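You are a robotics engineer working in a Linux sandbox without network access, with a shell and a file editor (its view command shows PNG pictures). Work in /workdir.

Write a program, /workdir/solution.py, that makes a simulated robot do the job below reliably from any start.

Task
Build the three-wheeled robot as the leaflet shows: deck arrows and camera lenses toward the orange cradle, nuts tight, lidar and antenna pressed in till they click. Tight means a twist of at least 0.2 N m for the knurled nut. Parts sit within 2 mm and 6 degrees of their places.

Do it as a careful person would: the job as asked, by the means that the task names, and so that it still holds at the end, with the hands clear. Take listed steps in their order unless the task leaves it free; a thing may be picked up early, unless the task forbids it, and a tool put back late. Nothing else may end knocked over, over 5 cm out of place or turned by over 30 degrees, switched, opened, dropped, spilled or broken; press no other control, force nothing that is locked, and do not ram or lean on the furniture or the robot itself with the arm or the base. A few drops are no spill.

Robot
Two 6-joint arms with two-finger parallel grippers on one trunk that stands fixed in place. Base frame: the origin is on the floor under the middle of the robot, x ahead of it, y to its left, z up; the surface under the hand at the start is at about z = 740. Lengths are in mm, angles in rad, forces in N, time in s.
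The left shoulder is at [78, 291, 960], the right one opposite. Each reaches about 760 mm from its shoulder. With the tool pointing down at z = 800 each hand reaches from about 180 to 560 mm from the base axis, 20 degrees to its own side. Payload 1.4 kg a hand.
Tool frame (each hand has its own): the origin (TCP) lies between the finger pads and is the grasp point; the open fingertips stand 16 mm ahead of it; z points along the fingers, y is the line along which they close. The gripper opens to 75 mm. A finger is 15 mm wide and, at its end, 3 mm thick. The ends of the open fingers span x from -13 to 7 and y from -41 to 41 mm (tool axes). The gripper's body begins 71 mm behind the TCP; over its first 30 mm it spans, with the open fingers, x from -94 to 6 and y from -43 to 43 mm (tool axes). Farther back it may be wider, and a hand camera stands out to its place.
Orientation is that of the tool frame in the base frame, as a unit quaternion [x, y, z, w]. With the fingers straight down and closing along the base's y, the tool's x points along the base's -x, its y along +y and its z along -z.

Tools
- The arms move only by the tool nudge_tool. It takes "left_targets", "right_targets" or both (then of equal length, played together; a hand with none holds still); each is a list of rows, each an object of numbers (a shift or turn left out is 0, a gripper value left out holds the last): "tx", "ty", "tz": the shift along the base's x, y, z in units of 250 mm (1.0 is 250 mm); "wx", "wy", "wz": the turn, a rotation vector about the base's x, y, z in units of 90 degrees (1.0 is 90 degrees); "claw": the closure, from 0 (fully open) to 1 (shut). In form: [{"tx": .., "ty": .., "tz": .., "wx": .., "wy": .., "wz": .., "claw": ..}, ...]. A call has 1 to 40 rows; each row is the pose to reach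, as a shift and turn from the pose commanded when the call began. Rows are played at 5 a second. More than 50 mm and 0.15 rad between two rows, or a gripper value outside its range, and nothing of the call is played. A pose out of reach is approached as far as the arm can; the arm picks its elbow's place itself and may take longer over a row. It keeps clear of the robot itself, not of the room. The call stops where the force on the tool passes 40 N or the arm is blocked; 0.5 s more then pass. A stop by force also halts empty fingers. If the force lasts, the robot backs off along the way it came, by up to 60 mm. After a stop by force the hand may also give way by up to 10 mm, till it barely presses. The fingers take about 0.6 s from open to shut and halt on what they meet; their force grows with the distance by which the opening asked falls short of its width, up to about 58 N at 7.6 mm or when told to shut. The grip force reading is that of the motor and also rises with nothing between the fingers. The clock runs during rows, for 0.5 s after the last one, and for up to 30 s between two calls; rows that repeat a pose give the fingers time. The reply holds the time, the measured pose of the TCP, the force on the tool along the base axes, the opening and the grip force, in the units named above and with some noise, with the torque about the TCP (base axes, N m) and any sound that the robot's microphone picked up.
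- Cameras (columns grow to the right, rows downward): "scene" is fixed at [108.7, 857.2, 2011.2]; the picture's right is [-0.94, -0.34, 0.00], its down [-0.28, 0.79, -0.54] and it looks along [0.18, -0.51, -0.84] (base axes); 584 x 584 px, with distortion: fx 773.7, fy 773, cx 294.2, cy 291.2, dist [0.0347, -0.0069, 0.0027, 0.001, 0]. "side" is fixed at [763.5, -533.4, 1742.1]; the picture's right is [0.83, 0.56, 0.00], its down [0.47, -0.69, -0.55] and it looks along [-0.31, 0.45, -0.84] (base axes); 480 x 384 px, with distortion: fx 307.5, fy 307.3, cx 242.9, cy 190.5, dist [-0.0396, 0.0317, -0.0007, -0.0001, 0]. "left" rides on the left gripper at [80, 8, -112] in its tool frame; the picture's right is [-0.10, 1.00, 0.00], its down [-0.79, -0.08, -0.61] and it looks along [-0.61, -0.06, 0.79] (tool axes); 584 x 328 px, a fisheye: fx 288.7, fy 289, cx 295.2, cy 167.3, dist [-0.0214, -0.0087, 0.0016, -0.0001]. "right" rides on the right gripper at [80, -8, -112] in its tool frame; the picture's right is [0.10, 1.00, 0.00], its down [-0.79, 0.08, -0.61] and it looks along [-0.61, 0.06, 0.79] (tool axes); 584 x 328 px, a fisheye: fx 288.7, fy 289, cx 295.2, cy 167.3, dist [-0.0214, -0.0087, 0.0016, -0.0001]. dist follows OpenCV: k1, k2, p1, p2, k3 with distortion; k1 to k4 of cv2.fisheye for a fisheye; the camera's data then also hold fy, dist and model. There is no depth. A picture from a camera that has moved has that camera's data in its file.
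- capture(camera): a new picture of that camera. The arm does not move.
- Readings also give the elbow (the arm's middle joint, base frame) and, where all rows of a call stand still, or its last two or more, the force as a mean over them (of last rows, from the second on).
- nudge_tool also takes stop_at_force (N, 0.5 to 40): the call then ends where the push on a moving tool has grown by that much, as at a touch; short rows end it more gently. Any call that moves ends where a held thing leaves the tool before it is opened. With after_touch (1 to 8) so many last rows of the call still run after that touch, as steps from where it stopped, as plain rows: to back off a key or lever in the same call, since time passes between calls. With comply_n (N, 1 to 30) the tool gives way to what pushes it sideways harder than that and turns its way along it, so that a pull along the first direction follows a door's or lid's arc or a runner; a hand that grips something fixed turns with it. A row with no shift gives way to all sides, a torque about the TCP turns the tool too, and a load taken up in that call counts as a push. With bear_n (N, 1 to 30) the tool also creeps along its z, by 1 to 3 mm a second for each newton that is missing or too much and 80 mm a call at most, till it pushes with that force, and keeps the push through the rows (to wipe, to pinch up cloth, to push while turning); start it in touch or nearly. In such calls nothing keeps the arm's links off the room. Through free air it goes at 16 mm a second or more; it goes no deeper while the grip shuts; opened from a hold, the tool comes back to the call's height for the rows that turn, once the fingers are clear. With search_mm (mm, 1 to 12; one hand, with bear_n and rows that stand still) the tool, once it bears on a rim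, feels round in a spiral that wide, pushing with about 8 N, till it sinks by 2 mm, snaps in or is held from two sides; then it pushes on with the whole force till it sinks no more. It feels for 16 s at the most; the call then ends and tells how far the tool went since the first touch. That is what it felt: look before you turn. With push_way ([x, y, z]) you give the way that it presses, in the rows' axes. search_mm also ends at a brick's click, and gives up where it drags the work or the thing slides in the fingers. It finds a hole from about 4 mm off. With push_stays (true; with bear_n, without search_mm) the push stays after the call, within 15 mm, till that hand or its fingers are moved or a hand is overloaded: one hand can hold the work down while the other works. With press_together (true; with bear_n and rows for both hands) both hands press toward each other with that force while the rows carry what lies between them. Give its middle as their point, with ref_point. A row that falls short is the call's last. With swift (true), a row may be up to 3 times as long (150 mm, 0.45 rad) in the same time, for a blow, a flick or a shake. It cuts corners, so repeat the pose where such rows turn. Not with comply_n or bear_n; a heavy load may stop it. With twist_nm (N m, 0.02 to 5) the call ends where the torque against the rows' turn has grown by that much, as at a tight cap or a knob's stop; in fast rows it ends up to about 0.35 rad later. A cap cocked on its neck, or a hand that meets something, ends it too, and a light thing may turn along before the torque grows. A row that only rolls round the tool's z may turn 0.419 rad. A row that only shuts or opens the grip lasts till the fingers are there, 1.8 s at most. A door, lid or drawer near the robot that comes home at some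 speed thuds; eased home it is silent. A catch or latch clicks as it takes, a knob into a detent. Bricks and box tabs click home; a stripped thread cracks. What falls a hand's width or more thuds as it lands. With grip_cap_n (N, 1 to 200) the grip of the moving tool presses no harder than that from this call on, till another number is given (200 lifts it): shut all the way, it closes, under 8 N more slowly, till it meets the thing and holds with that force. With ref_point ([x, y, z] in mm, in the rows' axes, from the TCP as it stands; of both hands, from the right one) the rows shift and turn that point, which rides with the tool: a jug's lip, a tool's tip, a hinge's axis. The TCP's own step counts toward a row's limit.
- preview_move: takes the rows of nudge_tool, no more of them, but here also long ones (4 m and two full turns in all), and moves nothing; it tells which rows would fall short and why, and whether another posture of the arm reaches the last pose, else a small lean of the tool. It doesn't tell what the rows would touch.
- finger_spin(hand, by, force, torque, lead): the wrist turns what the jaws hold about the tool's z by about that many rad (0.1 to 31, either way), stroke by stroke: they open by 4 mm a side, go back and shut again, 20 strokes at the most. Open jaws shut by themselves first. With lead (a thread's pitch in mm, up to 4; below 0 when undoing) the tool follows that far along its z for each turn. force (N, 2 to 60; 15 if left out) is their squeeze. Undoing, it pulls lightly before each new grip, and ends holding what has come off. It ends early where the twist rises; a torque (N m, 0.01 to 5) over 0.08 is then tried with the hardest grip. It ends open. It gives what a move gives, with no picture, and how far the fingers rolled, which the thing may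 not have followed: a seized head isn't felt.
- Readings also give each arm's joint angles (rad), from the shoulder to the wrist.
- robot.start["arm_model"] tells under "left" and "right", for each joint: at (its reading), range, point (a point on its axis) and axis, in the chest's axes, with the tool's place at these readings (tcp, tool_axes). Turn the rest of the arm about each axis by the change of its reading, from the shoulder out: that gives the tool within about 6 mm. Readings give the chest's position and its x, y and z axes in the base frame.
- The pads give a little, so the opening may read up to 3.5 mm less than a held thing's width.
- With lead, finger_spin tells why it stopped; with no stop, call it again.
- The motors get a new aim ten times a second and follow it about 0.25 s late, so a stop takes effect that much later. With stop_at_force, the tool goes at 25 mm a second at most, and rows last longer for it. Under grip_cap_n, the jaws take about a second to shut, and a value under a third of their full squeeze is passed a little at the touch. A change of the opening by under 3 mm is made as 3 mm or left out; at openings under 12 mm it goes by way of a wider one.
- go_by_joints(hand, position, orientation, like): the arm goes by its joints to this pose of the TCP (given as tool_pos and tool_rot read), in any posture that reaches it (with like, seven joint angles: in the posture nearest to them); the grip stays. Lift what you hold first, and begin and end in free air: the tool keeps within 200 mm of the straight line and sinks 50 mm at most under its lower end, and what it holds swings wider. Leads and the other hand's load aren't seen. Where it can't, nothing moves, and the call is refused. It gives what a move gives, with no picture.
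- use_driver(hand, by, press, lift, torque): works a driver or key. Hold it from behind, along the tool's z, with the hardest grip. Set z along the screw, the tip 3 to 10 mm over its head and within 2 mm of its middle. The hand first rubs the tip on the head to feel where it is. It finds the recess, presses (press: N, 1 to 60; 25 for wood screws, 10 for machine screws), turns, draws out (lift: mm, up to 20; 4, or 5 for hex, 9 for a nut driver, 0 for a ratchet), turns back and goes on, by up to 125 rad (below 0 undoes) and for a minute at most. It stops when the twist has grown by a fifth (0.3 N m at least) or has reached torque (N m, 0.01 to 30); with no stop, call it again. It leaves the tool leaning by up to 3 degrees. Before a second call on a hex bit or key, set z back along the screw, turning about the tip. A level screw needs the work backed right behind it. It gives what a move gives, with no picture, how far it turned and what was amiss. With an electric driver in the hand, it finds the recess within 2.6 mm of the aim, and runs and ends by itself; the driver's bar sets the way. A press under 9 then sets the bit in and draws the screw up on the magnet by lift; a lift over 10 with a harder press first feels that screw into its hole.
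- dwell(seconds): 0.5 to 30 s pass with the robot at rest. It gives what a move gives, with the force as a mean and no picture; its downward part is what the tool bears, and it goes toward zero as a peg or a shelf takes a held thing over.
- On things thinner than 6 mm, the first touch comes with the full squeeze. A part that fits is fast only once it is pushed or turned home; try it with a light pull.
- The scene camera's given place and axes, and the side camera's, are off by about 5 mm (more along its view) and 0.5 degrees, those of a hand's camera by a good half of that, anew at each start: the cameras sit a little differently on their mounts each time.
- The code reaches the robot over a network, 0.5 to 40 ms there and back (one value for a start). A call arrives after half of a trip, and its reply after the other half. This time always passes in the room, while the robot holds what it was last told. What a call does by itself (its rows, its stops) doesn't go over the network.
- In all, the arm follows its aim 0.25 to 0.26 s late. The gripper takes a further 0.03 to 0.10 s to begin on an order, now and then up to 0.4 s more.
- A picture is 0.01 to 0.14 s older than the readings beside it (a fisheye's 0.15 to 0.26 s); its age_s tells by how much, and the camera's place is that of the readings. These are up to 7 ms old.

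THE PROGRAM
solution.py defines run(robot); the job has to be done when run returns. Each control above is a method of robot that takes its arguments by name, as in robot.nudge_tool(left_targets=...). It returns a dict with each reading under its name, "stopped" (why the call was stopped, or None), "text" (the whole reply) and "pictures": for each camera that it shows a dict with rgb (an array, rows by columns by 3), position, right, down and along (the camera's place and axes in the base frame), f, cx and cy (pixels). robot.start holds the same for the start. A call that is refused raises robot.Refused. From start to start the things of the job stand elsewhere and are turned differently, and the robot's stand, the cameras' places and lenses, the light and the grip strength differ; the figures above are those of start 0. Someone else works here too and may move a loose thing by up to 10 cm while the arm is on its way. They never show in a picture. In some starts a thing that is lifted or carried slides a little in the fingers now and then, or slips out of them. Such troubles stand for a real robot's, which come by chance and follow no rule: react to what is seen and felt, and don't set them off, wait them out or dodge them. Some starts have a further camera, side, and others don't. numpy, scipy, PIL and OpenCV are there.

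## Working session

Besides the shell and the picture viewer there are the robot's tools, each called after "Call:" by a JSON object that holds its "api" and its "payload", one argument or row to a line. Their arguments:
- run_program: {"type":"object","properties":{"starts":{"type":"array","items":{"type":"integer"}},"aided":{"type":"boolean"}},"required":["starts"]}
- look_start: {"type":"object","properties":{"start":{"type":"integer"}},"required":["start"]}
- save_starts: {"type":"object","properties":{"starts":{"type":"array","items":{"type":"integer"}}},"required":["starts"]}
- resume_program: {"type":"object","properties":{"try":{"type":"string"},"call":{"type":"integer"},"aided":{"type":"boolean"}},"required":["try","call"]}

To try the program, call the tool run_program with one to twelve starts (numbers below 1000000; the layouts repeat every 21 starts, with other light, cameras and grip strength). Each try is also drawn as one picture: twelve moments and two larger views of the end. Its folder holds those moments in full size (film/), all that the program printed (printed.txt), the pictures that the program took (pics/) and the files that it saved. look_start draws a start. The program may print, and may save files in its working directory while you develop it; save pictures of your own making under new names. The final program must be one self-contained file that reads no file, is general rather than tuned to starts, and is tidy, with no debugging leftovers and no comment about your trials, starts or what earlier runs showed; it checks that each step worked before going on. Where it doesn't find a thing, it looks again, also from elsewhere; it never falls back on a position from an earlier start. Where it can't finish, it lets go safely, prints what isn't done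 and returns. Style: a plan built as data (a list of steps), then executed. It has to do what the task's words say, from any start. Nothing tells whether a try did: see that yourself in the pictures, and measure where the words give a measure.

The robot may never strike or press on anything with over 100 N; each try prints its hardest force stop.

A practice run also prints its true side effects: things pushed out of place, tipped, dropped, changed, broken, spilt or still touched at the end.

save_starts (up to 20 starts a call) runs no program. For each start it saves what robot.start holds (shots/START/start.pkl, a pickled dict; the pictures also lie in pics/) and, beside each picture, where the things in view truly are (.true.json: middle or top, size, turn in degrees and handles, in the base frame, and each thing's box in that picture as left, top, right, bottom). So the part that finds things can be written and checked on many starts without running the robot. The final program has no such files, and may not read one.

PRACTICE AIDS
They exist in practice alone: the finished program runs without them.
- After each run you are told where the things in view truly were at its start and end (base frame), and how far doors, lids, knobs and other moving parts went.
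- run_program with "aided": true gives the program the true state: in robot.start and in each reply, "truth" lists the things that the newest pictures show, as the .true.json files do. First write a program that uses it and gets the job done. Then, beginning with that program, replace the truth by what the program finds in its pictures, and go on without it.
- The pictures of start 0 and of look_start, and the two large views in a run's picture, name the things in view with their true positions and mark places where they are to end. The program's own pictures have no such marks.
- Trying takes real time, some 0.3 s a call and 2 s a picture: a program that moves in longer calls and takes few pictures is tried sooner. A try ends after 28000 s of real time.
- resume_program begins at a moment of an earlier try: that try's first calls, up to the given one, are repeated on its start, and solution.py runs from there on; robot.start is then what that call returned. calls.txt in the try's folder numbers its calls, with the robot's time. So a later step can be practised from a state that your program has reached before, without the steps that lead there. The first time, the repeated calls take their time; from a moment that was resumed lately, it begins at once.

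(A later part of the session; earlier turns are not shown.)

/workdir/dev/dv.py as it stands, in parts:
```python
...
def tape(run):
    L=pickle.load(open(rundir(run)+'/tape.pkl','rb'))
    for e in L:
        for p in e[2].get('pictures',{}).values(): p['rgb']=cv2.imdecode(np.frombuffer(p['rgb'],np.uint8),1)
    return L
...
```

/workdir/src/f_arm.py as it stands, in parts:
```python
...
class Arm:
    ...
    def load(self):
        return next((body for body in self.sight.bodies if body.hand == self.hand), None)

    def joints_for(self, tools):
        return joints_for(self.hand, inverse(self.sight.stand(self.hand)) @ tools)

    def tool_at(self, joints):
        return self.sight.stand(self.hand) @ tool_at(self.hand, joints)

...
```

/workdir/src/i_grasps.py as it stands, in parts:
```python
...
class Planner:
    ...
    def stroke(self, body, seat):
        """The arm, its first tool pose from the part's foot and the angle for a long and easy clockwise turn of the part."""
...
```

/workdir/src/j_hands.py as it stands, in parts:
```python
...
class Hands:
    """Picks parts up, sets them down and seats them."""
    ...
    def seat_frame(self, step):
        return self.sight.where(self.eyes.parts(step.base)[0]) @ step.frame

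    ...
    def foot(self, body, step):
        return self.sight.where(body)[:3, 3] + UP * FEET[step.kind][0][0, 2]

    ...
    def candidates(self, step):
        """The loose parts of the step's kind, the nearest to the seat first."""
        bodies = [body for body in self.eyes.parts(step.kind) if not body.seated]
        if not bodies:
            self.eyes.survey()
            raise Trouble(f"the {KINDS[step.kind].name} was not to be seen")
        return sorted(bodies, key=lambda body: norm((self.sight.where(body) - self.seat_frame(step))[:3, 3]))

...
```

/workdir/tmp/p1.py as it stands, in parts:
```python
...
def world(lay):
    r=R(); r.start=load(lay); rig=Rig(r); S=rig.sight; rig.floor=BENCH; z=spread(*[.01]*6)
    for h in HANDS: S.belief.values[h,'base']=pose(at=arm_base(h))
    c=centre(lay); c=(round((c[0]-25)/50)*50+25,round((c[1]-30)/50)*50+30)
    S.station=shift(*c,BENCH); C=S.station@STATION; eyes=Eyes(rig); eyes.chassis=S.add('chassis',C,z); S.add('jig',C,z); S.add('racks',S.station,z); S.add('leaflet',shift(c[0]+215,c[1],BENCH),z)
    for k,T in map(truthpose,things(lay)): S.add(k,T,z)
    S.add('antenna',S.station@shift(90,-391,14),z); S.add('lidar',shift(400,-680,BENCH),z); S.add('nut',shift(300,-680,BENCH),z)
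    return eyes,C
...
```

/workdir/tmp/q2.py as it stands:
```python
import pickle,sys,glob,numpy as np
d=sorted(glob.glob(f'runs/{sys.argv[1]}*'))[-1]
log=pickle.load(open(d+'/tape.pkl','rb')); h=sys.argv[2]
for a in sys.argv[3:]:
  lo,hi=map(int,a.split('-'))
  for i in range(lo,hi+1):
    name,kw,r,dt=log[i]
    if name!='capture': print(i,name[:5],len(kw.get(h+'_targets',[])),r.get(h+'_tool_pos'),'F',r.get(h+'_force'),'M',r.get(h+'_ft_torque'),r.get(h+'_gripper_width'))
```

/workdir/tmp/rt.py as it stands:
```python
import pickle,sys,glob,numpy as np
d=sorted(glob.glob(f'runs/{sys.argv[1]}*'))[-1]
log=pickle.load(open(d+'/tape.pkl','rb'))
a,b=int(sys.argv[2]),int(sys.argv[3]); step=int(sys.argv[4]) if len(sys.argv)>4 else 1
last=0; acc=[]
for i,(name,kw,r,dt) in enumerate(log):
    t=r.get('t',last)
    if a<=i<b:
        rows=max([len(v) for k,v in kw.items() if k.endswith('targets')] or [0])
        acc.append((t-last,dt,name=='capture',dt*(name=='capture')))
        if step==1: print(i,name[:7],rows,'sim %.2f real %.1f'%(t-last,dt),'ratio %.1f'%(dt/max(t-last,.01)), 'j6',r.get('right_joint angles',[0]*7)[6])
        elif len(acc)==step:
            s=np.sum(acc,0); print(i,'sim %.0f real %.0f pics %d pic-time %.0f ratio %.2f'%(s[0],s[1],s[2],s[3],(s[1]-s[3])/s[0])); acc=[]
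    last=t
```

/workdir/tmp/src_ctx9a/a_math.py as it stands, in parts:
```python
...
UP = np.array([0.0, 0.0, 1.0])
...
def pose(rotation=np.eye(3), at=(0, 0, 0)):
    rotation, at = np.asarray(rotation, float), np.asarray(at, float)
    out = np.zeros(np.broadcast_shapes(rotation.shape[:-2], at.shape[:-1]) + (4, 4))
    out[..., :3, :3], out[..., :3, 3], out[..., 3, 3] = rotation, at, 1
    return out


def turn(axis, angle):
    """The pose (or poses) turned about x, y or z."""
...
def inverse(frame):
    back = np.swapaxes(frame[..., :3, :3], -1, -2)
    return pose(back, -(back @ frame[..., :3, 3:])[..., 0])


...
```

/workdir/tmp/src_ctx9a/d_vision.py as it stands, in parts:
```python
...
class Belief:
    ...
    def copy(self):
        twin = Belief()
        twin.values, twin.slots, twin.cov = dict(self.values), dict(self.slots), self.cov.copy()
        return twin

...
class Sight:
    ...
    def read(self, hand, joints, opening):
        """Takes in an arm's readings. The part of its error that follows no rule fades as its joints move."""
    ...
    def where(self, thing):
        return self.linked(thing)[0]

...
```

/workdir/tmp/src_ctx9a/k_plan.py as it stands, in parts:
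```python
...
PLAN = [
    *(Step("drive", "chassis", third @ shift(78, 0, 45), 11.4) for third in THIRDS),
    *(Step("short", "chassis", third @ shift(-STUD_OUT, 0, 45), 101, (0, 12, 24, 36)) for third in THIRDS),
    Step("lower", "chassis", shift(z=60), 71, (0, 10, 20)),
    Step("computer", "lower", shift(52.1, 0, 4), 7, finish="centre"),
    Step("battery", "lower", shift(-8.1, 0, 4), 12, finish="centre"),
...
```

```bash
cd /workdir; python tmp/rt.py 029 686 712; sed -n '/def swing/,/def line/p' tmp/src_ctx9a/f_arm.py; sed -n '/def stroke/,/def spot_for/p' tmp/src_ctx9a/i_grasps.py; python tmp/q2.py 029 right 690-712; python tmp/rt.py 029 0 750 25
```

```text
686 capture 0 sim 0.00 real 1.3 ratio 126.3 j6 0
687 nudge_t 6 sim 1.90 real 1.9 ratio 1.0 j6 0.023
688 dwell 0 sim 1.00 real 0.9 ratio 0.9 j6 0.023
689 capture 0 sim 0.00 real 1.3 ratio 130.7 j6 0
690 nudge_t 5 sim 1.80 real 1.6 ratio 0.9 j6 0.023
691 nudge_t 8 sim 2.10 real 7.9 ratio 3.8 j6 -1.33
692 nudge_t 13 sim 3.60 real 27.6 ratio 7.7 j6 1.386
693 nudge_t 13 sim 3.70 real 16.3 ratio 4.4 j6 -1.333
694 nudge_t 13 sim 3.40 real 22.8 ratio 6.7 j6 1.368
695 nudge_t 13 sim 3.90 real 16.9 ratio 4.3 j6 -1.339
696 nudge_t 13 sim 3.40 real 24.2 ratio 7.1 j6 1.372
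697 nudge_t 13 sim 4.20 real 21.7 ratio 5.2 j6 -1.332
698 dwell 0 sim 1.00 real 0.9 ratio 0.9 j6 -1.349
699 capture 0 sim 0.00 real 1.2 ratio 120.1 j6 0
700 nudge_t 13 sim 3.60 real 24.8 ratio 6.9 j6 1.37
701 nudge_t 13 sim 4.20 real 22.8 ratio 5.4 j6 -1.333
702 nudge_t 13 sim 3.30 real 22.4 ratio 6.8 j6 1.37
703 nudge_t 13 sim 3.80 real 15.2 ratio 4.0 j6 -1.333
704 nudge_t 13 sim 3.40 real 22.8 ratio 6.7 j6 1.37
705 nudge_t 13 sim 3.80 real 18.3 ratio 4.8 j6 -1.33
706 dwell 0 sim 1.00 real 0.9 ratio 0.9 j6 -1.347
707 capture 0 sim 0.00 real 1.1 ratio 112.2 j6 0
708 nudge_t 13 sim 3.70 real 26.7 ratio 7.2 j6 1.379
709 nudge_t 13 sim 3.80 real 19.7 ratio 5.2 j6 -1.342
710 nudge_t 13 sim 3.70 real 26.2 ratio 7.1 j6 1.388
711 nudge_t 13 sim 3.80 real 19.0 ratio 5.0 j6 -1.333
    def swing(self, path, opening):
        """Sets the fingers, then goes along the path at one posture a row."""
        aims = self.lead(path)[0]
        self.play([self.aim, *aims, aims[-1]], {0: opening}, swift=True)

    def line(self, goal, step=12):
    def stroke(self, body, seat):
        """The arm, and its tool poses from the part's foot, for a long and easy clockwise turn of the part in its seat."""
        grasps, turns = self.grasps[body.kind], np.concatenate([ROUND[::-1]] * 2)
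        costs = self.costs(body, pose(at=seat[:3, 3]) @ ROUND[::-1], grasps.tools, grasps.widths + 5, 8)
        costs = np.tile(costs, (1, 2, 1)) + grasps.costs
        best = np.inf, None, None
        for count in range(3, 16):
            spans = sliding_window_view(costs, count, 1)
            effort = (spans.mean(-1) + 6) / (count - 1)
            side, first, grasp = np.unravel_index(effort.argmin(), effort.shape)
            if effort.min() < best[0]:
                best = effort.min(), self.rig.arms[HANDS[side]], turns[first:first + count] @ grasps.tools[grasp]
        if best[1] is None:
            raise Trouble(f"no hand can turn the {body.name}")
        return best[1:]

    def spot_for(self, arm):
690 nudge 5 [490.6, -19.4, 887.6] F [-0.4, 1.0, 2.4] M [-0.11, 0.02, -0.01] 41.7
691 nudge 8 [493.7, -18.5, 887.8] F [-9.1, -3.1, -2.2] M [-0.02, -0.06, -0.01] 41.7
692 nudge 13 [489.5, -19.9, 886.6] F [1.2, 0.2, 3.8] M [0.08, 0.1, 0.07] 25.7
693 nudge 13 [494.5, -19.6, 886.8] F [-9.1, -2.7, -1.0] M [0.02, -0.06, -0.07] 41.7
694 nudge 13 [489.6, -19.3, 884.6] F [-6.5, -5.8, -0.1] M [-0.01, 0.08, 0.09] 25.7
695 nudge 13 [493.2, -21.7, 885.7] F [-8.9, -2.7, -2.1] M [-0.05, -0.09, -0.05] 41.7
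696 nudge 13 [487.8, -18.3, 884.7] F [-6.3, -5.1, 0.8] M [0.01, 0.12, 0.06] 26.1
697 nudge 13 [494.5, -18.6, 887.1] F [-9.4, -3.2, -1.3] M [-0.02, -0.05, -0.09] 41.3
698 dwell 0 [493.1, -20.5, 886.9] F [-9.0, -3.8, -1.8] M [-0.06, -0.05, -0.06] 41.3
700 nudge 13 [490.2, -20.0, 885.1] F [-4.9, -5.8, -0.6] M [0.05, 0.09, 0.07] 25.7
701 nudge 13 [494.9, -20.8, 884.8] F [-8.7, -4.4, -1.2] M [-0.01, -0.03, -0.03] 41.7
702 nudge 13 [487.7, -17.7, 883.2] F [-5.7, -6.0, -0.2] M [-0.03, 0.1, 0.07] 26.5
703 nudge 13 [493.8, -19.8, 884.4] F [-9.2, -4.0, -1.0] M [0.0, -0.02, -0.02] 41.3
704 nudge 13 [488.8, -18.9, 882.4] F [-6.7, -5.6, 0.0] M [0.04, 0.04, 0.09] 26.1
705 nudge 13 [493.3, -20.6, 884.3] F [-8.8, -3.4, -2.0] M [-0.03, -0.05, -0.03] 41.7
706 dwell 0 [491.6, -21.6, 884.1] F [-8.3, -3.6, -1.3] M [-0.11, -0.06, -0.01] 41.7
708 nudge 13 [487.9, -17.8, 882.4] F [-6.9, -7.4, -0.4] M [0.04, 0.15, 0.1] 26.1
709 nudge 13 [493.9, -19.4, 884.7] F [-8.0, -2.6, -2.0] M [-0.04, -0.05, -0.06] 41.3
710 nudge 13 [490.4, -20.2, 883.3] F [3.6, 2.4, 4.3] M [0.02, 0.15, 0.06] 25.7
711 nudge 13 [494.1, -19.8, 882.9] F [-8.5, -4.5, -1.9] M [-0.02, -0.07, -0.05] 41.7
712 nudge 13 [487.9, -17.9, 881.0] F [-5.5, -6.6, 1.1] M [-0.01, 0.12, 0.07] 26.5
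24 sim 46 real 43 pics 7 pic-time 9 ratio 0.75
49 sim 34 real 35 pics 8 pic-time 9 ratio 0.78
74 sim 56 real 52 pics 8 pic-time 8 ratio 0.79
99 sim 38 real 42 pics 7 pic-time 6 ratio 0.95
124 sim 43 real 60 pics 6 pic-time 6 ratio 1.26
149 sim 38 real 42 pics 5 pic-time 4 ratio 1.00
174 sim 38 real 50 pics 6 pic-time 6 ratio 1.17
199 sim 43 real 55 pics 4 pic-time 4 ratio 1.20
224 sim 40 real 28 pics 5 pic-time 4 ratio 0.59
249 sim 47 real 47 pics 5 pic-time 4 ratio 0.91
274 sim 35 real 46 pics 6 pic-time 5 ratio 1.15
299 sim 39 real 48 pics 4 pic-time 4 ratio 1.13
324 sim 39 real 75 pics 6 pic-time 5 ratio 1.76
349 sim 36 real 57 pics 6 pic-time 6 ratio 1.41
374 sim 44 real 55 pics 5 pic-time 4 ratio 1.16
399 sim 35 real 63 pics 8 pic-time 8 ratio 1.56
424 sim 36 real 75 pics 5 pic-time 4 ratio 1.97
449 sim 43 real 62 pics 8 pic-time 7 ratio 1.30
474 sim 39 real 54 pics 5 pic-time 4 ratio 1.28
499 sim 39 real 49 pics 6 pic-time 5 ratio 1.12
524 sim 40 real 50 pics 5 pic-time 4 ratio 1.13
549 sim 38 real 53 pics 5 pic-time 4 ratio 1.29
574 sim 47 real 50 pics 7 pic-time 6 ratio 0.94
599 sim 49 real 76 pics 6 pic-time 5 ratio 1.45
624 sim 41 real 103 pics 3 pic-time 2 ratio 2.46
649 sim 31 real 88 pics 6 pic-time 7 ratio 2.63
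674 sim 36 real 68 pics 7 pic-time 9 ratio 1.63
699 sim 46 real 194 pics 5 pic-time 6 ratio 4.08
724 sim 73 real 397 pics 3 pic-time 3 ratio 5.40
749 sim 45 real 227 pics 1 pic-time 1 ratio 5.03
```

```bash
cd /workdir; W=260 ./n 030 | head -60; ls dev; cat dev/m_x4.py 2>/dev/null | head -40
```

```text
/workdir/runs/030_start14
[0 0s] [[ 10.87 20.31 85.69 69.81 -24.68 -78.02]
 [ 11.71 14.64 93.6 57. -19.97 -50.51]
 [ 13.34 10.97 98.75 48.47 -11.11 -24.39]
 [ 15.46 9.74 100.46 45.62 -0.01 0.51]
 [ 17.57 11.05 98.6 48.71 11.04 25.42]
 [ 19.18 14.81 93.33 57.43 19.77 51.55]
 [ 19.99 20.52 85.34 70.32 24.3 79. ]]
[2 4s] old n10 13 sim 3.30 real 1.85 lag [ 0.47 0.9 -0.86 0.92 1.07 1.83] 24.00
[3 6s] old n10 13 sim 3.80 real 2.47 lag [-0.25 0.93 -1.01 0.83 -1.02 -1.76] 40.00
[4 8s] new n10 12 sim 3.00 real 1.64 lag [ 0.51 1.01 -1.15 1.02 1.06 1.7 ] 24.00
[5 10s] new n10 12 sim 3.00 real 1.89 lag [-0.43 0.92 -0.92 0.91 -1.13 -1.77] 40.00
[6 12s] fwd 12 sim 2.90 real 1.59 lag [ 0.47 0.95 -0.93 0.92 1.25 1.83] 24.00
[7 13s] back 12 sim 2.90 real 1.88 lag [-0.34 1.01 -1.17 1.1 -1.03 -1.65] 40.00
[8 15s] old n7 10 sim 2.80 real 1.42 lag [ 0.48 1.19 -1.02 1.11 1.25 2.51] 24.00
[9 17s] old n7 10 sim 3.10 real 1.88 lag [-0.41 0.9 -0.81 0.92 -1.24 -2.28] 40.00
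[10 18s] new n7 9 sim 2.40 real 1.34 lag [ 0.27 1.07 -1.22 1.1 1.23 2.12] 24.00
[11 20s] new n7 9 sim 2.30 real 1.60 lag [-0.25 1.1 -1.2 1.2 -1.11 -2.06] 40.00
[12 21s] fwd 9 sim 2.30 real 1.26 lag [ 0.46 0.93 -1.14 1.19 1.25 2.33] 24.00
[13 22s] back 9 sim 2.40 real 1.25 lag [-0.42 1.02 -1.19 1.31 -1.36 -2.16] 40.00
[14 26s] batch 33 sim 7.10 real 4.08 lag [-0.34 0.91 -1.09 1.39 -1.37 -2.28] 40.00
[15 28s] old n6 9 sim 2.50 real 1.64 lag [ 0.51 1.02 -1.27 1.3 1.45 2.51] 24.00
[16 30s] old n6 9 sim 3.00 real 1.59 lag [-0.4 1.23 -1.28 1.42 -1.14 -2.44] 40.00
[17 31s] new n6 8 sim 2.10 real 1.48 lag [ 0.39 1.05 -1.1 1.23 1.45 2.53] 24.00
[18 32s] new n6 8 sim 2.10 real 1.15 lag [-0.33 1.12 -1.3 1.32 -1.15 -2.34] 40.00
[19 34s] fwd 8 sim 2.20 real 1.18 lag [ 0.49 1.12 -1.36 1.52 1.36 2.51] 24.00
[20 35s] back 8 sim 2.10 real 1.62 lag [-0.32 0.95 -1.17 1.34 -1.13 -2.27] 40.00
[21 39s] batch 29 sim 6.30 real 3.47 lag [-0.52 1.2 -1.34 1.59 -1.41 -2.68] 40.00
base.py
batch.py
build.py
bview.py
devvis.py
dims.json
dims.py
dv.py
explore2.py
explore_lib.py
fingers.py
m_full.py
m_main.py
m_survey.py
m_x1.py
m_x2.py
m_x3.py
m_x4.py
m_x5.py
mk008.py
seq.py
tail.py
def dev_main(robot):
    rig = Rig(robot); arm = rig.arms["right"]; P = np.array([420., -200, 960])
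    for lean in (25,):
        grasp = turn("y", np.pi - radians(lean))
        def path(n, span=150):
            tools = pose(at=P) @ turn("z", radians(15 + np.linspace(span / 2, -span / 2, n + 1))) @ grasp
            return arm.joints_for(tools)
        note(np.degrees(path(6)))
        arm.follow([path(6)[0]], opening=40)
        def go(label, rows, openings):
            t, r = rig.reply["t"], time.time()
            try: arm.play(rows, openings, swift=True)
            except Trouble as e: note(e); arm.reset()
            note(label, len(rows), "sim", rig.reply["t"] - t, "real", time.time() - r, "lag", np.degrees(arm.aim - arm.reading), arm.opening)
        for n in (10, 7, 6):
            for way, opening in ((path(n)[1:], 24), (path(n)[-2::-1], 40)):
                aims = arm.lead(way)[0]
                go(f"old n{n}", [arm.aim, *aims, aims[-1]], {0: opening})
            for way, opening in ((path(n)[1:], 24), (path(n)[-2::-1], 40)):
                aims = arm.lead(way)[0]
                go(f"new n{n}", [*aims, aims[-1]], {0: opening})
            fwd = arm.lead(path(n)[1:])[0]; go("fwd", [*fwd, fwd[-1]], {0: 24})
            back = arm.lead(path(n)[-2::-1])[0]; go("back", [*back, back[-1]], {0: 40})
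            rows = [*fwd, *back, *fwd, *back, back[-1]][:40]
            if n < 10: go("batch", rows, {0: 24, len(fwd): 40, len(fwd) + len(back): 24, 2 * len(fwd) + len(back): 40})
```

```bash
cd /workdir; python - <<'E'
import pickle,glob,numpy as np
for d in sorted(glob.glob('runs/0[12]*')):
    try: log=pickle.load(open(d+'/tape.pkl','rb'))
    except Exception as e: continue
    for i,e in enumerate(log):
        name,kw,r=e[:3]
        if 'twist_nm' in kw or name=='finger_spin':
            print(d,i,{k:(v if not k.endswith('targets') else len(v)) for k,v in kw.items()},r.get('t'),r.get('stopped'),r.get('right_ft_torque'))
E
W=230 ./n 024 | grep -v "see\|rub\|fit" | tail -70
```

```text
[216 258s] turned 45 1 M (-0.01 0.08 0.38) F (8.80 4.60 1.00) 26.00 49.90 lag [ 0.19 -1.94 0.78 -0.64 1.51 4.05] off [-2.98 -0.99 0.66]
[218 261s] turned 46 1 M (0.00 0.03 0.40) F (9.00 2.80 1.00) 26.00 49.60 lag [ 0.27 -2.16 0.91 -0.82 1.46 3.87] off [-1.62 -0.83 1.46]
[220 263s] turned 47 1 M (-0.02 0.05 0.40) F (8.70 4.40 1.60) 26.00 49.90 lag [ 0.21 -2.18 0.9 -0.71 1.34 3.8 ] off [-1.83 -1.03 1.82]
[223 265s] height -0.31
[224 267s] turned 48 1 M (-0.01 0.06 0.38) F (8.50 4.40 0.50) 26.00 50.00 lag [ 0.2 -1.96 0.42 -0.22 1.66 4. ] off [-2.68 -0.94 2.23]
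[226 269s] turned 49 1 M (-0.04 0.01 0.39) F (8.50 3.90 0.00) 26.00 49.80 lag [ 0.25 -2.29 1.14 -0.99 1.47 3.7 ] off [-1.77 -0.77 1.6 ]
[228 272s] turned 50 1 M (-0.06 0.05 0.40) F (8.60 3.30 0.70) 26.00 49.40 lag [ 0.16 -2.22 1.25 -0.99 1.47 3.85] off [-3.16 -0.99 0.94]
[231 275s] height -0.14
[232 276s] turned 51 1 M (-0.01 0.11 0.39) F (7.90 4.60 1.10) 26.00 50.20 lag [ 0.22 -1.94 0.55 -0.4 1.53 3.8 ] off [-2.36 -0.93 1.45]
[234 279s] turned 52 1 M (-0.04 0.08 0.38) F (6.50 2.70 0.90) 26.00 50.30 lag [ 0.23 -1.91 0.66 -0.62 1.35 3.71] off [-2.04 -0.77 0.63]
[236 282s] turned 53 1 M (-0.03 0.05 0.35) F (7.80 3.20 -0.60) 26.00 49.50 lag [ 0.26 -1.58 0.22 -0.26 1.37 3.67] off [-2.24 -0.84 -0.13]
[239 284s] height -0.22
[240 286s] turned 54 1 M (0.04 0.02 0.39) F (8.90 4.20 1.40) 26.00 49.60 lag [ 0.08 -2. 1.05 -0.89 1.13 3.83] off [-3. -0.94 0.15]
[242 288s] turned 55 1 M (-0.06 0.16 0.38) F (9.30 4.30 1.50) 26.00 49.30 lag [ 0.25 -2.32 1.56 -1.2 1.53 3.46] off [-3.04 -1.27 0.27]
[244 291s] turned 56 1 M (-0.03 0.06 0.39) F (8.40 3.60 0.20) 26.00 49.60 lag [ 0.18 -2.37 1.3 -1.07 1.35 3.84] off [-2.14 -0.89 1.73]
[247 294s] height -0.11
[248 296s] turned 57 1 M (-0.04 0.10 0.38) F (8.60 4.10 -1.00) 26.00 49.80 lag [ 0.12 -1.7 -0.01 0.19 1.51 3.73] off [-3.03 -0.71 2.27]
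[250 298s] turned 58 1 M (-0.01 0.06 0.42) F (7.90 3.80 0.70) 26.00 50.40 lag [ 0.32 -2.53 1.74 -1.51 1.53 3.79] off [-1.82 -1.17 0.83]
[252 301s] turned 59 1 M (-0.03 0.08 0.38) F (7.70 3.70 0.90) 26.00 49.60 lag [ 0.27 -2.42 1.73 -1.47 1.53 3.83] off [-2.63 -1.16 0.29]
[255 303s] height 0.07
[256 305s] turned 60 1 M (-0.06 0.03 0.38) F (7.60 4.00 1.70) 26.00 50.50 lag [ 0.18 -2.38 1.26 -0.95 1.47 3.8 ] off [-2.39 -0.97 2.01]
[258 307s] turned 61 1 M (-0.01 0.05 0.42) F (6.80 3.30 1.00) 26.00 49.50 lag [ 0.24 -2.41 1.15 -1.03 1.36 4.06] off [-1.09 -0.86 2.39]
[260 309s] turned 62 1 M (-0.06 0.09 0.40) F (7.50 3.50 0.30) 26.00 49.80 lag [ 0.14 -2.35 1.33 -1.03 1.25 3.65] off [-2.47 -0.97 1.56]
[263 312s] height 0.19
[264 313s] turned 63 1 M (0.00 0.05 0.42) F (8.40 3.80 1.10) 26.00 50.30 lag [ 0.2 -2.33 1.11 -0.84 1.44 3.72] off [-2.06 -0.97 2.2 ]
[266 316s] turned 64 1 M (-0.04 0.06 0.43) F (9.30 3.90 0.30) 26.00 50.40 lag [ 0.14 -2.36 1.01 -0.71 1.24 3.67] off [-1.76 -1. 2.86]
[268 319s] turned 65 1 M (-0.06 0.07 0.42) F (8.70 4.20 1.70) 26.00 49.90 lag [ 0.18 -2.22 1.04 -0.7 1.52 3.81] off [-2.88 -1.16 1.83]
[271 321s] height 0.28
[272 323s] turned 66 1 M (-0.05 0.08 0.40) F (8.10 4.40 0.60) 26.00 50.30 lag [ 0.21 -2.03 0.76 -0.53 1.63 3.78] off [-2.79 -0.92 1.45]
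[274 326s] turned 67 1 M (-0.03 0.18 0.41) F (8.70 3.80 2.20) 26.00 50.50 lag [ 0.21 -2.15 0.89 -0.77 1.35 3.96] off [-1.77 -0.97 1.54]
[276 328s] turned 68 1 M (-0.04 0.04 0.37) F (7.90 3.70 0.20) 26.00 49.80 lag [ 0.44 -2.17 0.83 -0.77 1.65 3.81] off [-0.68 -1.12 1.49]
[279 331s] height 0.36
[280 332s] turned 69 1 M (-0.02 0.05 0.40) F (8.40 4.10 1.80) 26.00 49.70 lag [ 0.25 -2.08 0.71 -0.51 1.48 3.72] off [-1.74 -0.95 1.86]
[282 335s] turned 70 1 M (-0.05 0.09 0.41) F (7.40 3.80 -0.30) 26.00 50.10 lag [ 0.14 -1.98 0.73 -0.57 1.35 3.77] off [-2.72 -0.79 1.18]
[284 337s] turned 71 1 M (0.00 0.06 0.36) F (8.30 4.50 0.00) 26.00 49.50 lag [ 0.1 -1.84 0.22 -0.08 1.12 3.63] off [-1.98 -0.81 2.16]
[287 340s] height 0.31
[288 341s] turned 72 1 M (-0.06 0.08 0.40) F (8.00 4.20 1.20) 26.00 49.90 lag [ 0.31 -1.65 0.48 -0.51 1.43 3.78] off [-2.04 -0.97 -0.65]
[290 344s] turned 73 1 M (-0.05 0.02 0.41) F (9.00 4.00 -0.70) 26.00 50.00 lag [ 0.31 -2.02 0.46 -0.38 1.36 3.75] off [-0.74 -1.11 2.06]
[292 346s] turned 74 1 M (-0.05 0.04 0.41) F (7.90 4.40 0.20) 26.00 50.20 lag [ 0.22 -2.44 1.64 -1.31 1.37 3.8 ] off [-2.42 -1.4 0.83]
[295 348s] height 0.45
[296 350s] turned 75 3 M (-0.02 0.06 0.38) F (6.20 3.00 0.00) 26.20 49.90 lag [ 0.27 -1.76 0.43 0.02 1.81 4.08] off [-3.3 -0.4 1.24]
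[298 353s] turned 76 1 M (-0.01 0.01 0.40) F (8.10 3.50 0.50) 26.00 49.80 lag [ 0.32 -1.89 0.52 -0.44 1.47 3.8 ] off [-1.63 -1.22 0.87]
[300 355s] turned 77 1 M (-0.04 0.04 0.43) F (8.00 3.20 1.10) 26.00 49.50 lag [ 0.24 -1.88 0.51 -0.37 1.36 3.62] off [-2.05 -1.06 1.07]
[303 357s] height 0.43
[304 359s] turned 78 3 M (-0.02 0.10 0.42) F (8.90 3.30 -0.40) 26.20 49.90 lag [ 0.24 -1.94 0.46 0.08 1.82 4.21] off [-2.7 -0.5 2.37]
[306 362s] turned 79 1 M (-0.03 0.05 0.39) F (7.90 2.90 0.30) 26.00 50.30 lag [ 0.23 -1.8 0.51 -0.48 1.34 3.74] off [-2.2 -0.9 0.37]
[308 364s] turned 80 1 M (-0.06 0.15 0.41) F (8.60 3.40 1.30) 26.00 50.40 lag [ 0.15 -1.88 0.96 -0.76 1.45 3.8 ] off [-3.84 -1.06 -0.42]
[311 366s] height 0.43
[312 368s] turned 81 3 M (-0.03 0.07 0.41) F (7.10 3.90 0.50) 26.20 50.10 lag [ 0.29 -2.06 0.75 -0.15 2.05 4.24] off [-3.33 -0.5 2.1 ]
[314 371s] turned 82 1 M (-0.05 0.13 0.40) F (7.80 4.70 0.80) 26.00 49.70 lag [ 0.16 -1.96 0.58 -0.34 1.5 3.8 ] off [-2.97 -0.94 1.75]
[316 373s] turned 83 1 M (-0.02 0.09 0.40) F (7.60 4.30 0.40) 26.00 49.20 lag [ 0.13 -2.2 1.46 -1.27 1.11 3.62] off [-2.77 -0.98 -0.23]
[319 376s] height 0.45
[320 378s] turned 84 3 M (-0.02 0.04 0.44) F (8.30 3.60 0.50) 26.00 49.50 lag [ 0.35 -1.97 0.74 -0.2 2.16 4.33] off [-3.51 -0.65 1.58]
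[322 381s] turned 85 1 M (-0.01 0.08 0.39) F (7.80 2.70 1.90) 26.00 49.90 lag [ 0.26 -2.39 1.68 -1.41 1.46 3.78] off [-2.62 -1.27 0.19]
[324 383s] turned 86 1 M (-0.01 0.05 0.38) F (8.40 3.20 1.20) 26.00 50.10 lag [ 0.2 -2.07 0.95 -0.76 1.13 3.5 ] off [-1.94 -1.18 0.68]
[327 385s] height 0.43
[328 387s] turned 87 3 M (-0.03 0.09 0.43) F (7.90 4.60 0.40) 26.20 50.30 lag [ 0.18 -2.18 0.97 -0.25 1.73 4.36] off [-3.68 -0.71 2.44]
[330 390s] turned 88 1 M (0.01 0.04 0.42) F (8.30 4.10 1.50) 26.00 50.00 lag [ 0.25 -2.06 0.98 -0.97 1.32 3.78] off [-1.77 -0.74 0.41]
[332 392s] turned 89 1 M (-0.05 0.05 0.39) F (7.40 4.00 0.50) 26.00 50.30 lag [ 0.22 -2.38 1.1 -0.77 1.53 3.9 ] off [-2.11 -1.16 2.65]
[335 395s] height 0.47
[339 398s] verify (0.72) [ 0.22 1.11 -0.3 -1.63 0.04 0. ]
[339 398s] ([1. 1. 1. 1. 1. 1. 1. 1. 1. 1. 1. 1. 0.] [0.98 1. 0.95 0.98 1. 1.12 1. 1.02 0.66 0.92 0.99 1. 0. ])
[339 399s] plan antenna direct 0.33 best 0.33 pick 0.33 seat 0.33
[339 399s] right 8.30 True [[-0. -1. -0. 0. ]
 [-0.99 0. -0.13 1.5 ]
 [ 0.13 0. -0.99 46.4 ]
 [ 0. 0. 0. 1. ]]
[348 407s] pick miss [ 0.21 -1.14 -0.18 0.13 0.06 0.03] above 37.00 opening 24.30
[350 408s] gripped 8.00 8.30 50.10
[360 423s] checkpoint 
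```

```bash
cd /workdir; W=200 ./n 024 | grep -v "see\|rub\|fit" | head -42; echo; W=200 ./n 025 | grep -v "see\|rub\|fit" | grep -A40 "STEP 13" | head -60
```

```text
/workdir/runs/024_start14
[41 3s] plan nut direct 2.75 best 2.75 pick 2.44 seat 1.52
[41 3s] move right 26.20 True [488.03 -21.24 864.72] [ -10.57 37.22 107.99 36.89 -11.89 -100.18] [33.47 53.47 48.43 63.96 0.55 3.5 ]
[48 11s] pick miss [ 0.51 0.22 0.98 -0.25 -0.17 0.23] above 18.29 opening 42.20
[50 13s] gripped 25.70 26.20 50.30
[62 31s] approach [-0.7 -0.42 5.69 2.02 -3.62 -0. ] lean [ 1.91 -3.31 -0. ]
[79 58s] verify (0.93 0.82) [-0.37 -0.04 0.38 0.29 0.78 -0. ]
[87 66s] pick miss [ 0.32 -0.02 0.26 0.02 0.2 0.01] above 25.95 opening 42.20
[89 71s] turned 0 10 M (0.00 0.10 0.07) F (-6.20 -5.80 0.30) 26.20 19.00 lag [ 0.39 2.03 -2.08 2.17 1.22 2.21] off [0.18 1.37 0.84]
[91 78s] turned 1 10 M (-0.02 0.13 0.11) F (-6.40 -6.10 -0.30) 26.40 15.60 lag [ 0.42 1.09 -0.35 0.86 1.32 1.8 ] off [0.28 1.53 1.08]
[93 83s] turned 2 10 M (0.00 0.14 0.06) F (-4.80 -5.50 -0.40) 26.40 15.10 lag [ 0.39 1.7 -1.4 1.73 1.23 2.19] off [-0.07 1.69 0.66]
[96 88s] height 4.60
[97 92s] turned 3 10 M (0.00 0.14 0.07) F (-5.90 -5.30 -0.80) 26.40 14.90 lag [ 0.34 1.84 -1.49 1.55 1.54 2.32] off [0.44 1.32 0.69]
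[99 97s] turned 4 10 M (0.03 0.10 0.08) F (-6.60 -6.50 -0.60) 26.20 14.90 lag [ 0.27 1.61 -1.09 1.46 1.31 2.18] off [ 0.94 1.89 -0.34]
[101 104s] turned 5 10 M (-0.01 0.16 0.05) F (-6.50 -6.70 -0.10) 26.20 15.00 lag [ 0.37 1.61 -0.78 1.24 1.39 2.35] off [-0.23 1.91 -1.39]
[104 108s] height 3.30
[105 111s] turned 6 10 M (0.00 0.16 0.11) F (-6.30 -5.30 0.40) 26.20 15.40 lag [ 0.29 1.76 -1.14 1.39 1.65 2.24] off [ 1.09 2.03 -0.97]
[107 118s] turned 7 10 M (0.04 0.10 0.07) F (-6.80 -6.90 -0.60) 26.40 14.70 lag [ 0.36 2.34 -2.7 2.47 1.61 2.46] off [1.62 0.71 0.53]
[109 124s] turned 8 10 M (0.00 0.15 0.08) F (-6.90 -6.50 0.10) 26.20 14.80 lag [ 0.39 1.77 -1.63 1.79 1.49 2.08] off [0.97 1.38 0.84]
[112 129s] height 2.11
[113 132s] turned 9 10 M (-0.02 0.10 0.08) F (-6.10 -5.70 0.40) 26.20 14.90 lag [ 0.22 2.03 -1.44 1.33 1.37 1.66] off [ 0.63 1.36 -1.6 ]
[115 138s] turned 10 10 M (-0.02 0.12 0.06) F (-5.80 -6.00 0.80) 26.20 14.70 lag [ 0.42 1.77 -1.69 1.72 0.97 2.17] off [-0.51 0.43 1.56]
[117 143s] turned 11 10 M (0.01 0.16 0.07) F (-7.00 -5.80 0.60) 26.20 15.30 lag [ 0.46 1.9 -1.98 2.02 1.39 2.35] off [0.31 0.73 1.58]
[120 147s] height 0.97
[121 151s] turned 12 10 M (-0.01 0.11 0.08) F (-4.20 -4.40 0.30) 26.40 14.90 lag [ 0.23 1.41 -0.6 1.08 1.36 2.1 ] off [ 1.6 2.09 -0.56]
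[123 155s] creep 5 0.34 M (-0.12 0.01 0.10)
[124 156s] creep 6 0.30 M (-0.01 -0.08 0.07)
[125 157s] creep 7 0.26 M (0.04 0.06 0.10)
[126 158s] creep 8 0.22 M (-0.01 0.05 0.12)
[127 160s] creep 9 0.17 M (-0.05 0.08 0.10)
[128 161s] turned 13 10 M (0.00 0.15 0.07) F (-5.90 -5.70 0.10) 26.20 14.70 lag [ 0.4 1.93 -2. 2.26 1.69 2.87] off [1.39 1.59 0.97]
[130 165s] creep 1 0.09 M (0.01 -0.07 0.07)
[131 166s] creep 2 0.05 M (-0.03 -0.09 0.08)
[132 167s] turned 14 3 M (0.03 0.06 0.25) F (7.10 3.30 1.70) 26.40 15.00 lag [ 0.56 -1.9 0.81 -1.26 2.19 4.59] off [ 0.3 -0.07 -0.3 ]
[135 169s] height -0.35
[136 171s] turned 15 1 M (0.04 -0.02 0.33) F (7.50 3.90 1.50) 25.80 22.50 lag [ 0.28 -1.68 0.74 -0.89 1.05 3.1 ] off [-1.7 -0.7 -1.67]
[138 173s] turned 16 1 M (0.05 0.05 0.31) F (8.00 3.80 0.90) 25.80 27.10 lag [ 0.5 -2.11 1.01 -1.05 1.46 2.76] off [-0.2 -0.71 -0.03]
[140 175s] turned 17 1 M (0.00 0.05 0.35) F (8.50 3.70 1.30) 25.80 27.30 lag [ 0.52 -2.09 1.02 -1.05 1.48 2.86] off [-0.27 -0.81 -0.21]
[143 178s] height -0.71
[144 179s] turned 18 1 M (0.04 0.04 0.30) F (7.70 3.00 0.40) 25.70 37.10 lag [ 0.45 -1.8 0.45 -0.5 1.34 2.8 ] off [-0.26 -0.79 0.12]
[146 182s] turned 19 1 M (-0.03 0.08 0.38) F (8.40 3.70 0.60) 26.00 49.40 lag [ 0.37 -2.25 1.1 -0.93 1.54 3.49] off [-1.3 -1.13 1.19]
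[148 184s] turned 20 1 M (-0.04 0.14 0.37) F (8.80 4.40 1.30) 26.00 50.10 lag [ 0.29 -2.38 1.51 -1.26 1.66 3.93] off [-2.53 -1.18 0.89]

[248 381s] === STEP 13
[248 381s] plan nut direct 2.17 best 2.17 pick 1.86 seat 1.52
[248 381s] move right 26.20 True [488.61 -23.01 864.73] [ -11.08 37.57 107.35 37.86 -13.37 -100.12] [33.41 53.24 49.31 63.36 0.58 3.44]
[248 382s] TROUBLE the left arm finds no way
[248 382s] checkpoint 
```

```bash
cd /workdir; cat dev/dv.py; cat tmp/p1.py; cat tmp/ed.py; cat n; ls runs/031*/*.bin
```

```text
import sys,pickle,glob,json,time,os
sys.path.insert(0,'/workdir/dev')
for f in sorted(glob.glob('/workdir/src/*.py'))+['/workdir/dev/tail.py']: exec(compile(open(f).read(),f,'exec'))
from base import runlog,pics,load,things,save
ECHO=True; SAVE=False
def rundir(run):
    a=str(run).split('_'); return glob.glob(f'/workdir/runs/{int(a[0]):03d}_'+('start'+a[1] if len(a)>1 else '*'))[0]
def tape(run):
    L=pickle.load(open(rundir(run)+'/tape.pkl','rb'))
    for e in L:
        for p in e[2].get('pictures',{}).values(): p['rgb']=cv2.imdecode(np.frombuffer(p['rgb'],np.uint8),1)
    return L
def state(run,n): return thaw(open(f'{rundir(run)}/state_{n}.bin','rb').read())
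class Replay:
    """feeds the recorded replies in order, whatever is asked"""
    class Refused(Exception): pass
    class End(BaseException): pass
    def __init__(s,L,i=0,stop=None): s.L=L; s.i=i; s.start=L[i][2]; s.stop=stop or len(L)-1
    def __getattr__(s,name):
        def call(**kw):
            if s.i>=s.stop: raise Replay.End()
            s.i+=1; e=s.L[s.i]
            assert e[0]==name and set(e[1])>={k for k in kw if 'targets' in k} and e[1].get('camera')==kw.get('camera'),(s.i,e[0],list(e[1]),name,list(kw))
            return e[2]
        return call
def rd(S,r):
    for h in HANDS:
        q=np.array(r[h+'_joint angles']); s=SIDE[h]; q=np.array([s*q[0],q[1],q[3],q[4],s*(q[5]-np.pi/2),s*q[6]])
        S.read(h,q,r[h+'_gripper_width'])
def draw(S,pic,bodies,sc=2,label=''):
    im=cv2.resize((255*(pic.rgb/255.)**.75).astype(np.uint8),None,fx=sc,fy=sc,interpolation=cv2.INTER_CUBIC)
    for b in bodies:
        e=S.edges(pic,b,1500)
        if e is None: continue
        for p,t in zip(e.pixels,e.trust):
            x,y=np.round((p+.5)*sc-.5).astype(int); im[y:y+1+(sc>2),x:x+1+(sc>2)]=(0,255,0) if t>.9 else (255,0,255)
    cv2.putText(im,str(label),(4,14),0,.5,(255,255,0),1); return im
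def sheet(ims,cols,path='/workdir/tmp/a.png'):
    H=max(i.shape[0] for i in ims);W=max(i.shape[1] for i in ims); m=np.zeros(((len(ims)+cols-1)//cols*H,cols*W,3),np.uint8)
    for k,i in enumerate(ims): m[k//cols*H:k//cols*H+i.shape[0],k%cols*W:k%cols*W+i.shape[1]]=i
    save(path,m)
def truthpose(t):
    n=t['name']; c=np.array(t['centre']); Y=turn('z',radians(t['yaw'])); P=pose(at=c)@Y
    if n=='drive unit': return 'drive',P@turn('y',-radians(min(t['tilt'],11.5)))@shift(6)
    if 'spacer' in n: return n.split()[0],P@turn('x',radians(t['tilt']))
    if 'deck' in n: return n.split()[0],P@turn('z',-np.pi/2)@shift(z=-t['size'][2]/2)
    k={'robot battery':'battery','robot computer':'computer','stereo camera':'stereo','knurled nut':'nut'}[n]
    return k,P@turn('z',-np.pi/2)@shift(z=-t['size'][2]/2)
CENTRES={0:(425,-20),4:(475,-70),6:(475,30)}
def centre(lay):
    if lay%21 in CENTRES: return CENTRES[lay%21]
    c=[t['centre'] for t in things(lay%21) if t['name']=='upper deck'][0]; return c[0]-45,c[1]+235

def views(run):
    """yields (index, camera, picture data, last readings) and every reading in between via cb"""
    L=tape(run); return L
class Feed:
    """walks a tape: readings go into the rig, pictures are returned"""
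    def __init__(s,run,rig=None,i=0):
        s.L=tape(run); s.i=i; s.start=s.L[0][2]; s.rig=rig or Rig(s); s.S=s.rig.sight
    def next(s):
        while s.i+1<len(s.L):
            s.i+=1; n,kw,r,_=s.L[s.i]
            if n=='capture': return s.S.take(kw['camera'],r['pictures'][kw['camera']])
            if 'refused' not in r: s.rig.take_in(r)
def last_state(run):
    return state(run,max(int(f.split('_')[-1][:-4]) for f in glob.glob(rundir(run)+'/state_*.bin')))
def start_of(run): return int(rundir(run).split('start')[-1])
exec(open('/workdir/dev/dv.py').read()); ECHO=False
class R: pass
def world(lay):
    r=R(); r.start=load(lay); rig=Rig(r); S=rig.sight; rig.floor=BENCH; z=spread(*[.01]*6)
    for h in HANDS: S.belief.values[h,'base']=pose(at=arm_base(h))
    c=centre(lay); c=(round((c[0]-25)/50)*50+25,round((c[1]-30)/50)*50+30)
    S.station=shift(*c,BENCH); C=S.station@STATION; eyes=Eyes(rig); eyes.chassis=S.add('chassis',C,z); S.add('jig',C,z); S.add('racks',S.station,z); S.add('leaflet',shift(c[0]+215,c[1],BENCH),z)
    for k,T in map(truthpose,things(lay)): S.add(k,T,z)
    S.add('antenna',S.station@shift(90,-391,14),z); S.add('lidar',shift(400,-680,BENCH),z); S.add('nut',shift(300,-680,BENCH),z)
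    return eyes,C
if __name__=='__main__':
  H=None
  for lay in map(int,sys.argv[1:]):
    eyes,C=world(lay); rig=eyes.rig; S=rig.sight; t=time.time()
    if H is None: H=Hands(eyes)
    H.eyes,H.rig,H.sight=eyes,rig,S; P=H.planner; P.rig,P.sight=rig,S; out=[]; t=time.time()
    for step in PLAN:
        kind=step.kind; bodies=[b for b in eyes.parts(kind) if not b.seated]
        if not bodies: out.append(kind[:3]+':none'); S.add(kind,H.seat_frame(step),spread(*[.01]*6)).seated=True; continue
        body=H.candidates(step)[0]; s=''
        for hop in range(5):
            _NOTES.clear()
            try: m=P.plan(body,*H.seat_frames(step),step.entry+14,0)
            except Trouble: s+='NOWAY'+_NOTES[-1].split('pick')[1].replace(' ','_'); break
            if m is None:
                p=S.where(body); h=P.haul(body)
                if h: s+=f'drag{h[0].hand[0]}({h[2][0]:.0f},{h[2][1]:.0f})'; S.belief.values[body]=pose(at=h[2])@p; continue
                s+=f'NOPICK({p[0,3]:.0f},{p[1,3]:.0f},y{np.degrees(np.arctan2(p[1,0],p[0,0])):.0f})'; break
            s+=m.arm.hand[0].upper(); S.belief.values[body]=m.target
            if m.final: s+=f'{m.cost:.0f}'; break
        if step.finish=='screw':
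            S.belief.values[body]=H.seat_frame(step)
            try: s+=f's{np.degrees(P.stroke(body,H.seat_frame(step))[2]):.0f}'
            except Trouble: s+='NOSTROKE'
        out.append(kind[:2]+':'+s); S.belief.values[body]=H.seat_frame(step); body.seated=True
    print(lay,C[:2,3],f'{time.time()-t:.0f}s',' '.join(out),flush=True)
def sub(f,a,b):
    f='/workdir/src/'+f if '/' not in f else f
    s=open(f).read(); assert s.count(a)==1,(f,s.count(a),a); open(f,'w').write(s.replace(a,b))
def between(f,a,b,new):
    f='/workdir/src/'+f if '/' not in f else f
    s=open(f).read(); i=s.index(a); j=s.index(b,i) if b else len(s); open(f,'w').write(s[:i]+new+s[j:])
#!/bin/bash
# n [run] [grep -v pattern]: short notes of a run
d=$(ls -d /workdir/runs/${1:-}* | tail -1); echo $d; grep -v " fit \|candidate\|found ${2:+\\|$2}" $d/notes.txt | sed 's/  */ /g' | cut -c1-${W:-200}
runs/031_start13/state_61.bin
```

```bash
cd /workdir; cat > tmp/s1.py <<'E'
exec(open('/workdir/tmp/p1.py').read().split("if __name__")[0])
def simulate(arm,A,q0,tau=0.24):
    q=q0.copy(); out=[]; last=q0
    for a in A:
        for s in np.arange(1,11)/10:
            q=q+(last+s*(a-last)-q)*(1-np.exp(-0.02/tau)); out.append(q)
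        last=a
    return np.array(out)
H=None
for lay in map(int,sys.argv[1:]):
    eyes,C=world(lay); rig=eyes.rig; S=rig.sight
    if H is None: H=Hands(eyes)
    H.eyes,H.rig,H.sight=eyes,rig,S; P=H.planner; P.rig,P.sight=rig,S
    for step in PLAN[:16]:
        body=H.candidates(step)[0]; S.belief.values[body]=H.seat_frame(step); body.seated=True
        if step.finish=='screw':
            arm,first,span=P.stroke(body,H.seat_frame(step)); foot=S.where(body)[:3,3]
            tools=lambda a: pose(at=foot)@turn('z',-np.asarray(a))@first
            Q=np.degrees(arm.joints_for(tools(np.array([0,span/2,span]))))
            s=f'{lay} {foot[:2].round()} {arm.hand[0]} span {np.degrees(span):.0f} lean {np.degrees(np.arccos(-first[2,2])):.0f} j3min {Q[:,2].min():.0f} j5 {Q[0,4]:.0f}..{Q[2,4]:.0f}'
            g=inverse(first)@np.r_[0,0,11.65,1]; s+=f' nut at x{g[0]:.1f} z{g[2]:.1f}'
            for per in (15,22.5):
                n=int(np.ceil(np.degrees(span)/per-1e-6)); ang=np.r_[np.linspace(0,span,n+1)[1:],span,span]
                q=simulate(arm,arm.joints_for(tools(ang)),arm.joints_for(tools(0.)))
                T=arm.tool_at(q); e=(inverse(T)@np.r_[foot+11.65*UP,1])[:,:3]-g[:3]
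                s+=f' | {per}: err {abs(e).max(0).round(1)} tilt {np.degrees(abs(T[:,2,1]).max()):.1f}'
            print(s,flush=True)
E
OMP_NUM_THREADS=1 python tmp/s1.py 0 13 9 4 6 10 20 2>&1 | tail -30
```

```text
0 [491. -20.] r span 150 lean 30 j3min 36 j5 -29..30 nut at x2.7 z9.1 | 15: err [2.4 2.5 0.3] tilt 0.3 | 22.5: err [4.4 2.6 0.5] tilt 0.7
0 [392.  37.] l span 210 lean 0 j3min 60 j5 -0..0 nut at x0.0 z9.8 | 15: err [2.1 0.4 0.3] tilt 0.0 | 22.5: err [3.8 0.8 0.4] tilt 0.0
0 [392. -77.] r span 210 lean 0 j3min 71 j5 -0..0 nut at x0.0 z9.8 | 15: err [2.1 0.4 0.2] tilt 0.0 | 22.5: err [3.8 0.8 0.4] tilt 0.0
13 [591.  80.] l span 105 lean 45 j3min 51 j5 -38..38 nut at x0.0 z8.0 | 15: err [2.4 1.4 3. ] tilt 0.5 | 22.5: err [4.1 1.6 4.8] tilt 0.7
13 [492. 137.] l span 210 lean 8 j3min 56 j5 -7..7 nut at x-0.0 z8.0 | 15: err [2.2 0.4 0.4] tilt 0.1 | 22.5: err [4.  0.9 0.7] tilt 0.2
13 [492.  23.] l span 150 lean 30 j3min 37 j5 -30..29 nut at x2.7 z9.1 | 15: err [2.4 2.1 0.4] tilt 0.3 | 22.5: err [4.4 2.9 0.6] tilt 0.7
9 [641.  30.] l span 45 lean 45 j3min 39 j5 -20..16 nut at x0.0 z8.0 | 15: err [1.3 0.2 1.7] tilt 0.1 | 22.5: err [1.9 0.2 2.4] tilt 0.2
9 [542.  87.] l span 135 lean 30 j3min 37 j5 -29..28 nut at x2.7 z9.1 | 15: err [2.3 1.7 0.4] tilt 0.3 | 22.5: err [4.4 2.3 0.6] tilt 0.7
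9 [542. -27.] r span 120 lean 38 j3min 38 j5 -34..34 nut at x3.2 z12.2 | 15: err [2.4 2.1 1.5] tilt 0.4 | 22.5: err [3.7 2.5 2.2] tilt 0.6
4 [541. -70.] r span 135 lean 38 j3min 38 j5 -35..37 nut at x0.0 z8.0 | 15: err [2.5 3.3 1.6] tilt 0.4 | 22.5: err [4.8 3.5 2.9] tilt 0.8
4 [442. -13.] r span 210 lean 8 j3min 46 j5 -7..7 nut at x-0.0 z8.0 | 15: err [2.2 0.4 0.4] tilt 0.1 | 22.5: err [4.1 0.9 0.7] tilt 0.2
4 [ 442. -127.] r span 210 lean 0 j3min 62 j5 -0..0 nut at x0.0 z9.8 | 15: err [2.  0.5 0.2] tilt 0.0 | 22.5: err [3.7 0.8 0.4] tilt 0.0
6 [541.  30.] l span 120 lean 38 j3min 41 j5 -34..34 nut at x0.0 z8.0 | 15: err [2.3 2.  1.6] tilt 0.4 | 22.5: err [3.6 2.  2.4] tilt 0.6
6 [442.  87.] l span 210 lean 0 j3min 52 j5 -0..0 nut at x0.0 z9.8 | 15: err [2.1 0.5 0.3] tilt 0.0 | 22.5: err [3.7 0.8 0.5] tilt 0.0
6 [442. -27.] r span 210 lean 8 j3min 52 j5 -7..7 nut at x-0.0 z8.0 | 15: err [2.2 0.4 0.4] tilt 0.1 | 22.5: err [4.1 0.9 0.7] tilt 0.2
10 [591.  80.] l span 105 lean 45 j3min 51 j5 -38..38 nut at x0.0 z8.0 | 15: err [2.4 1.4 3. ] tilt 0.5 | 22.5: err [4.1 1.6 4.8] tilt 0.7
10 [492. 137.] l span 210 lean 8 j3min 56 j5 -7..7 nut at x-0.0 z8.0 | 15: err [2.2 0.4 0.4] tilt 0.1 | 22.5: err [4.  0.9 0.7] tilt 0.2
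10 [492.  23.] l span 150 lean 30 j3min 37 j5 -30..29 nut at x2.7 z9.1 | 15: err [2.4 2.1 0.4] tilt 0.3 | 22.5: err [4.4 2.9 0.6] tilt 0.7
20 [641.  30.] l span 45 lean 45 j3min 39 j5 -20..16 nut at x0.0 z8.0 | 15: err [1.3 0.2 1.7] tilt 0.1 | 22.5: err [1.9 0.2 2.4] tilt 0.2
20 [542.  87.] l span 135 lean 30 j3min 37 j5 -29..28 nut at x2.7 z9.1 | 15: err [2.3 1.7 0.4] tilt 0.3 | 22.5: err [4.4 2.3 0.6] tilt 0.7
20 [542. -27.] r span 120 lean 38 j3min 38 j5 -34..34 nut at x3.2 z12.2 | 15: err [2.4 2.1 1.5] tilt 0.4 | 22.5: err [3.7 2.5 2.2] tilt 0.6
```

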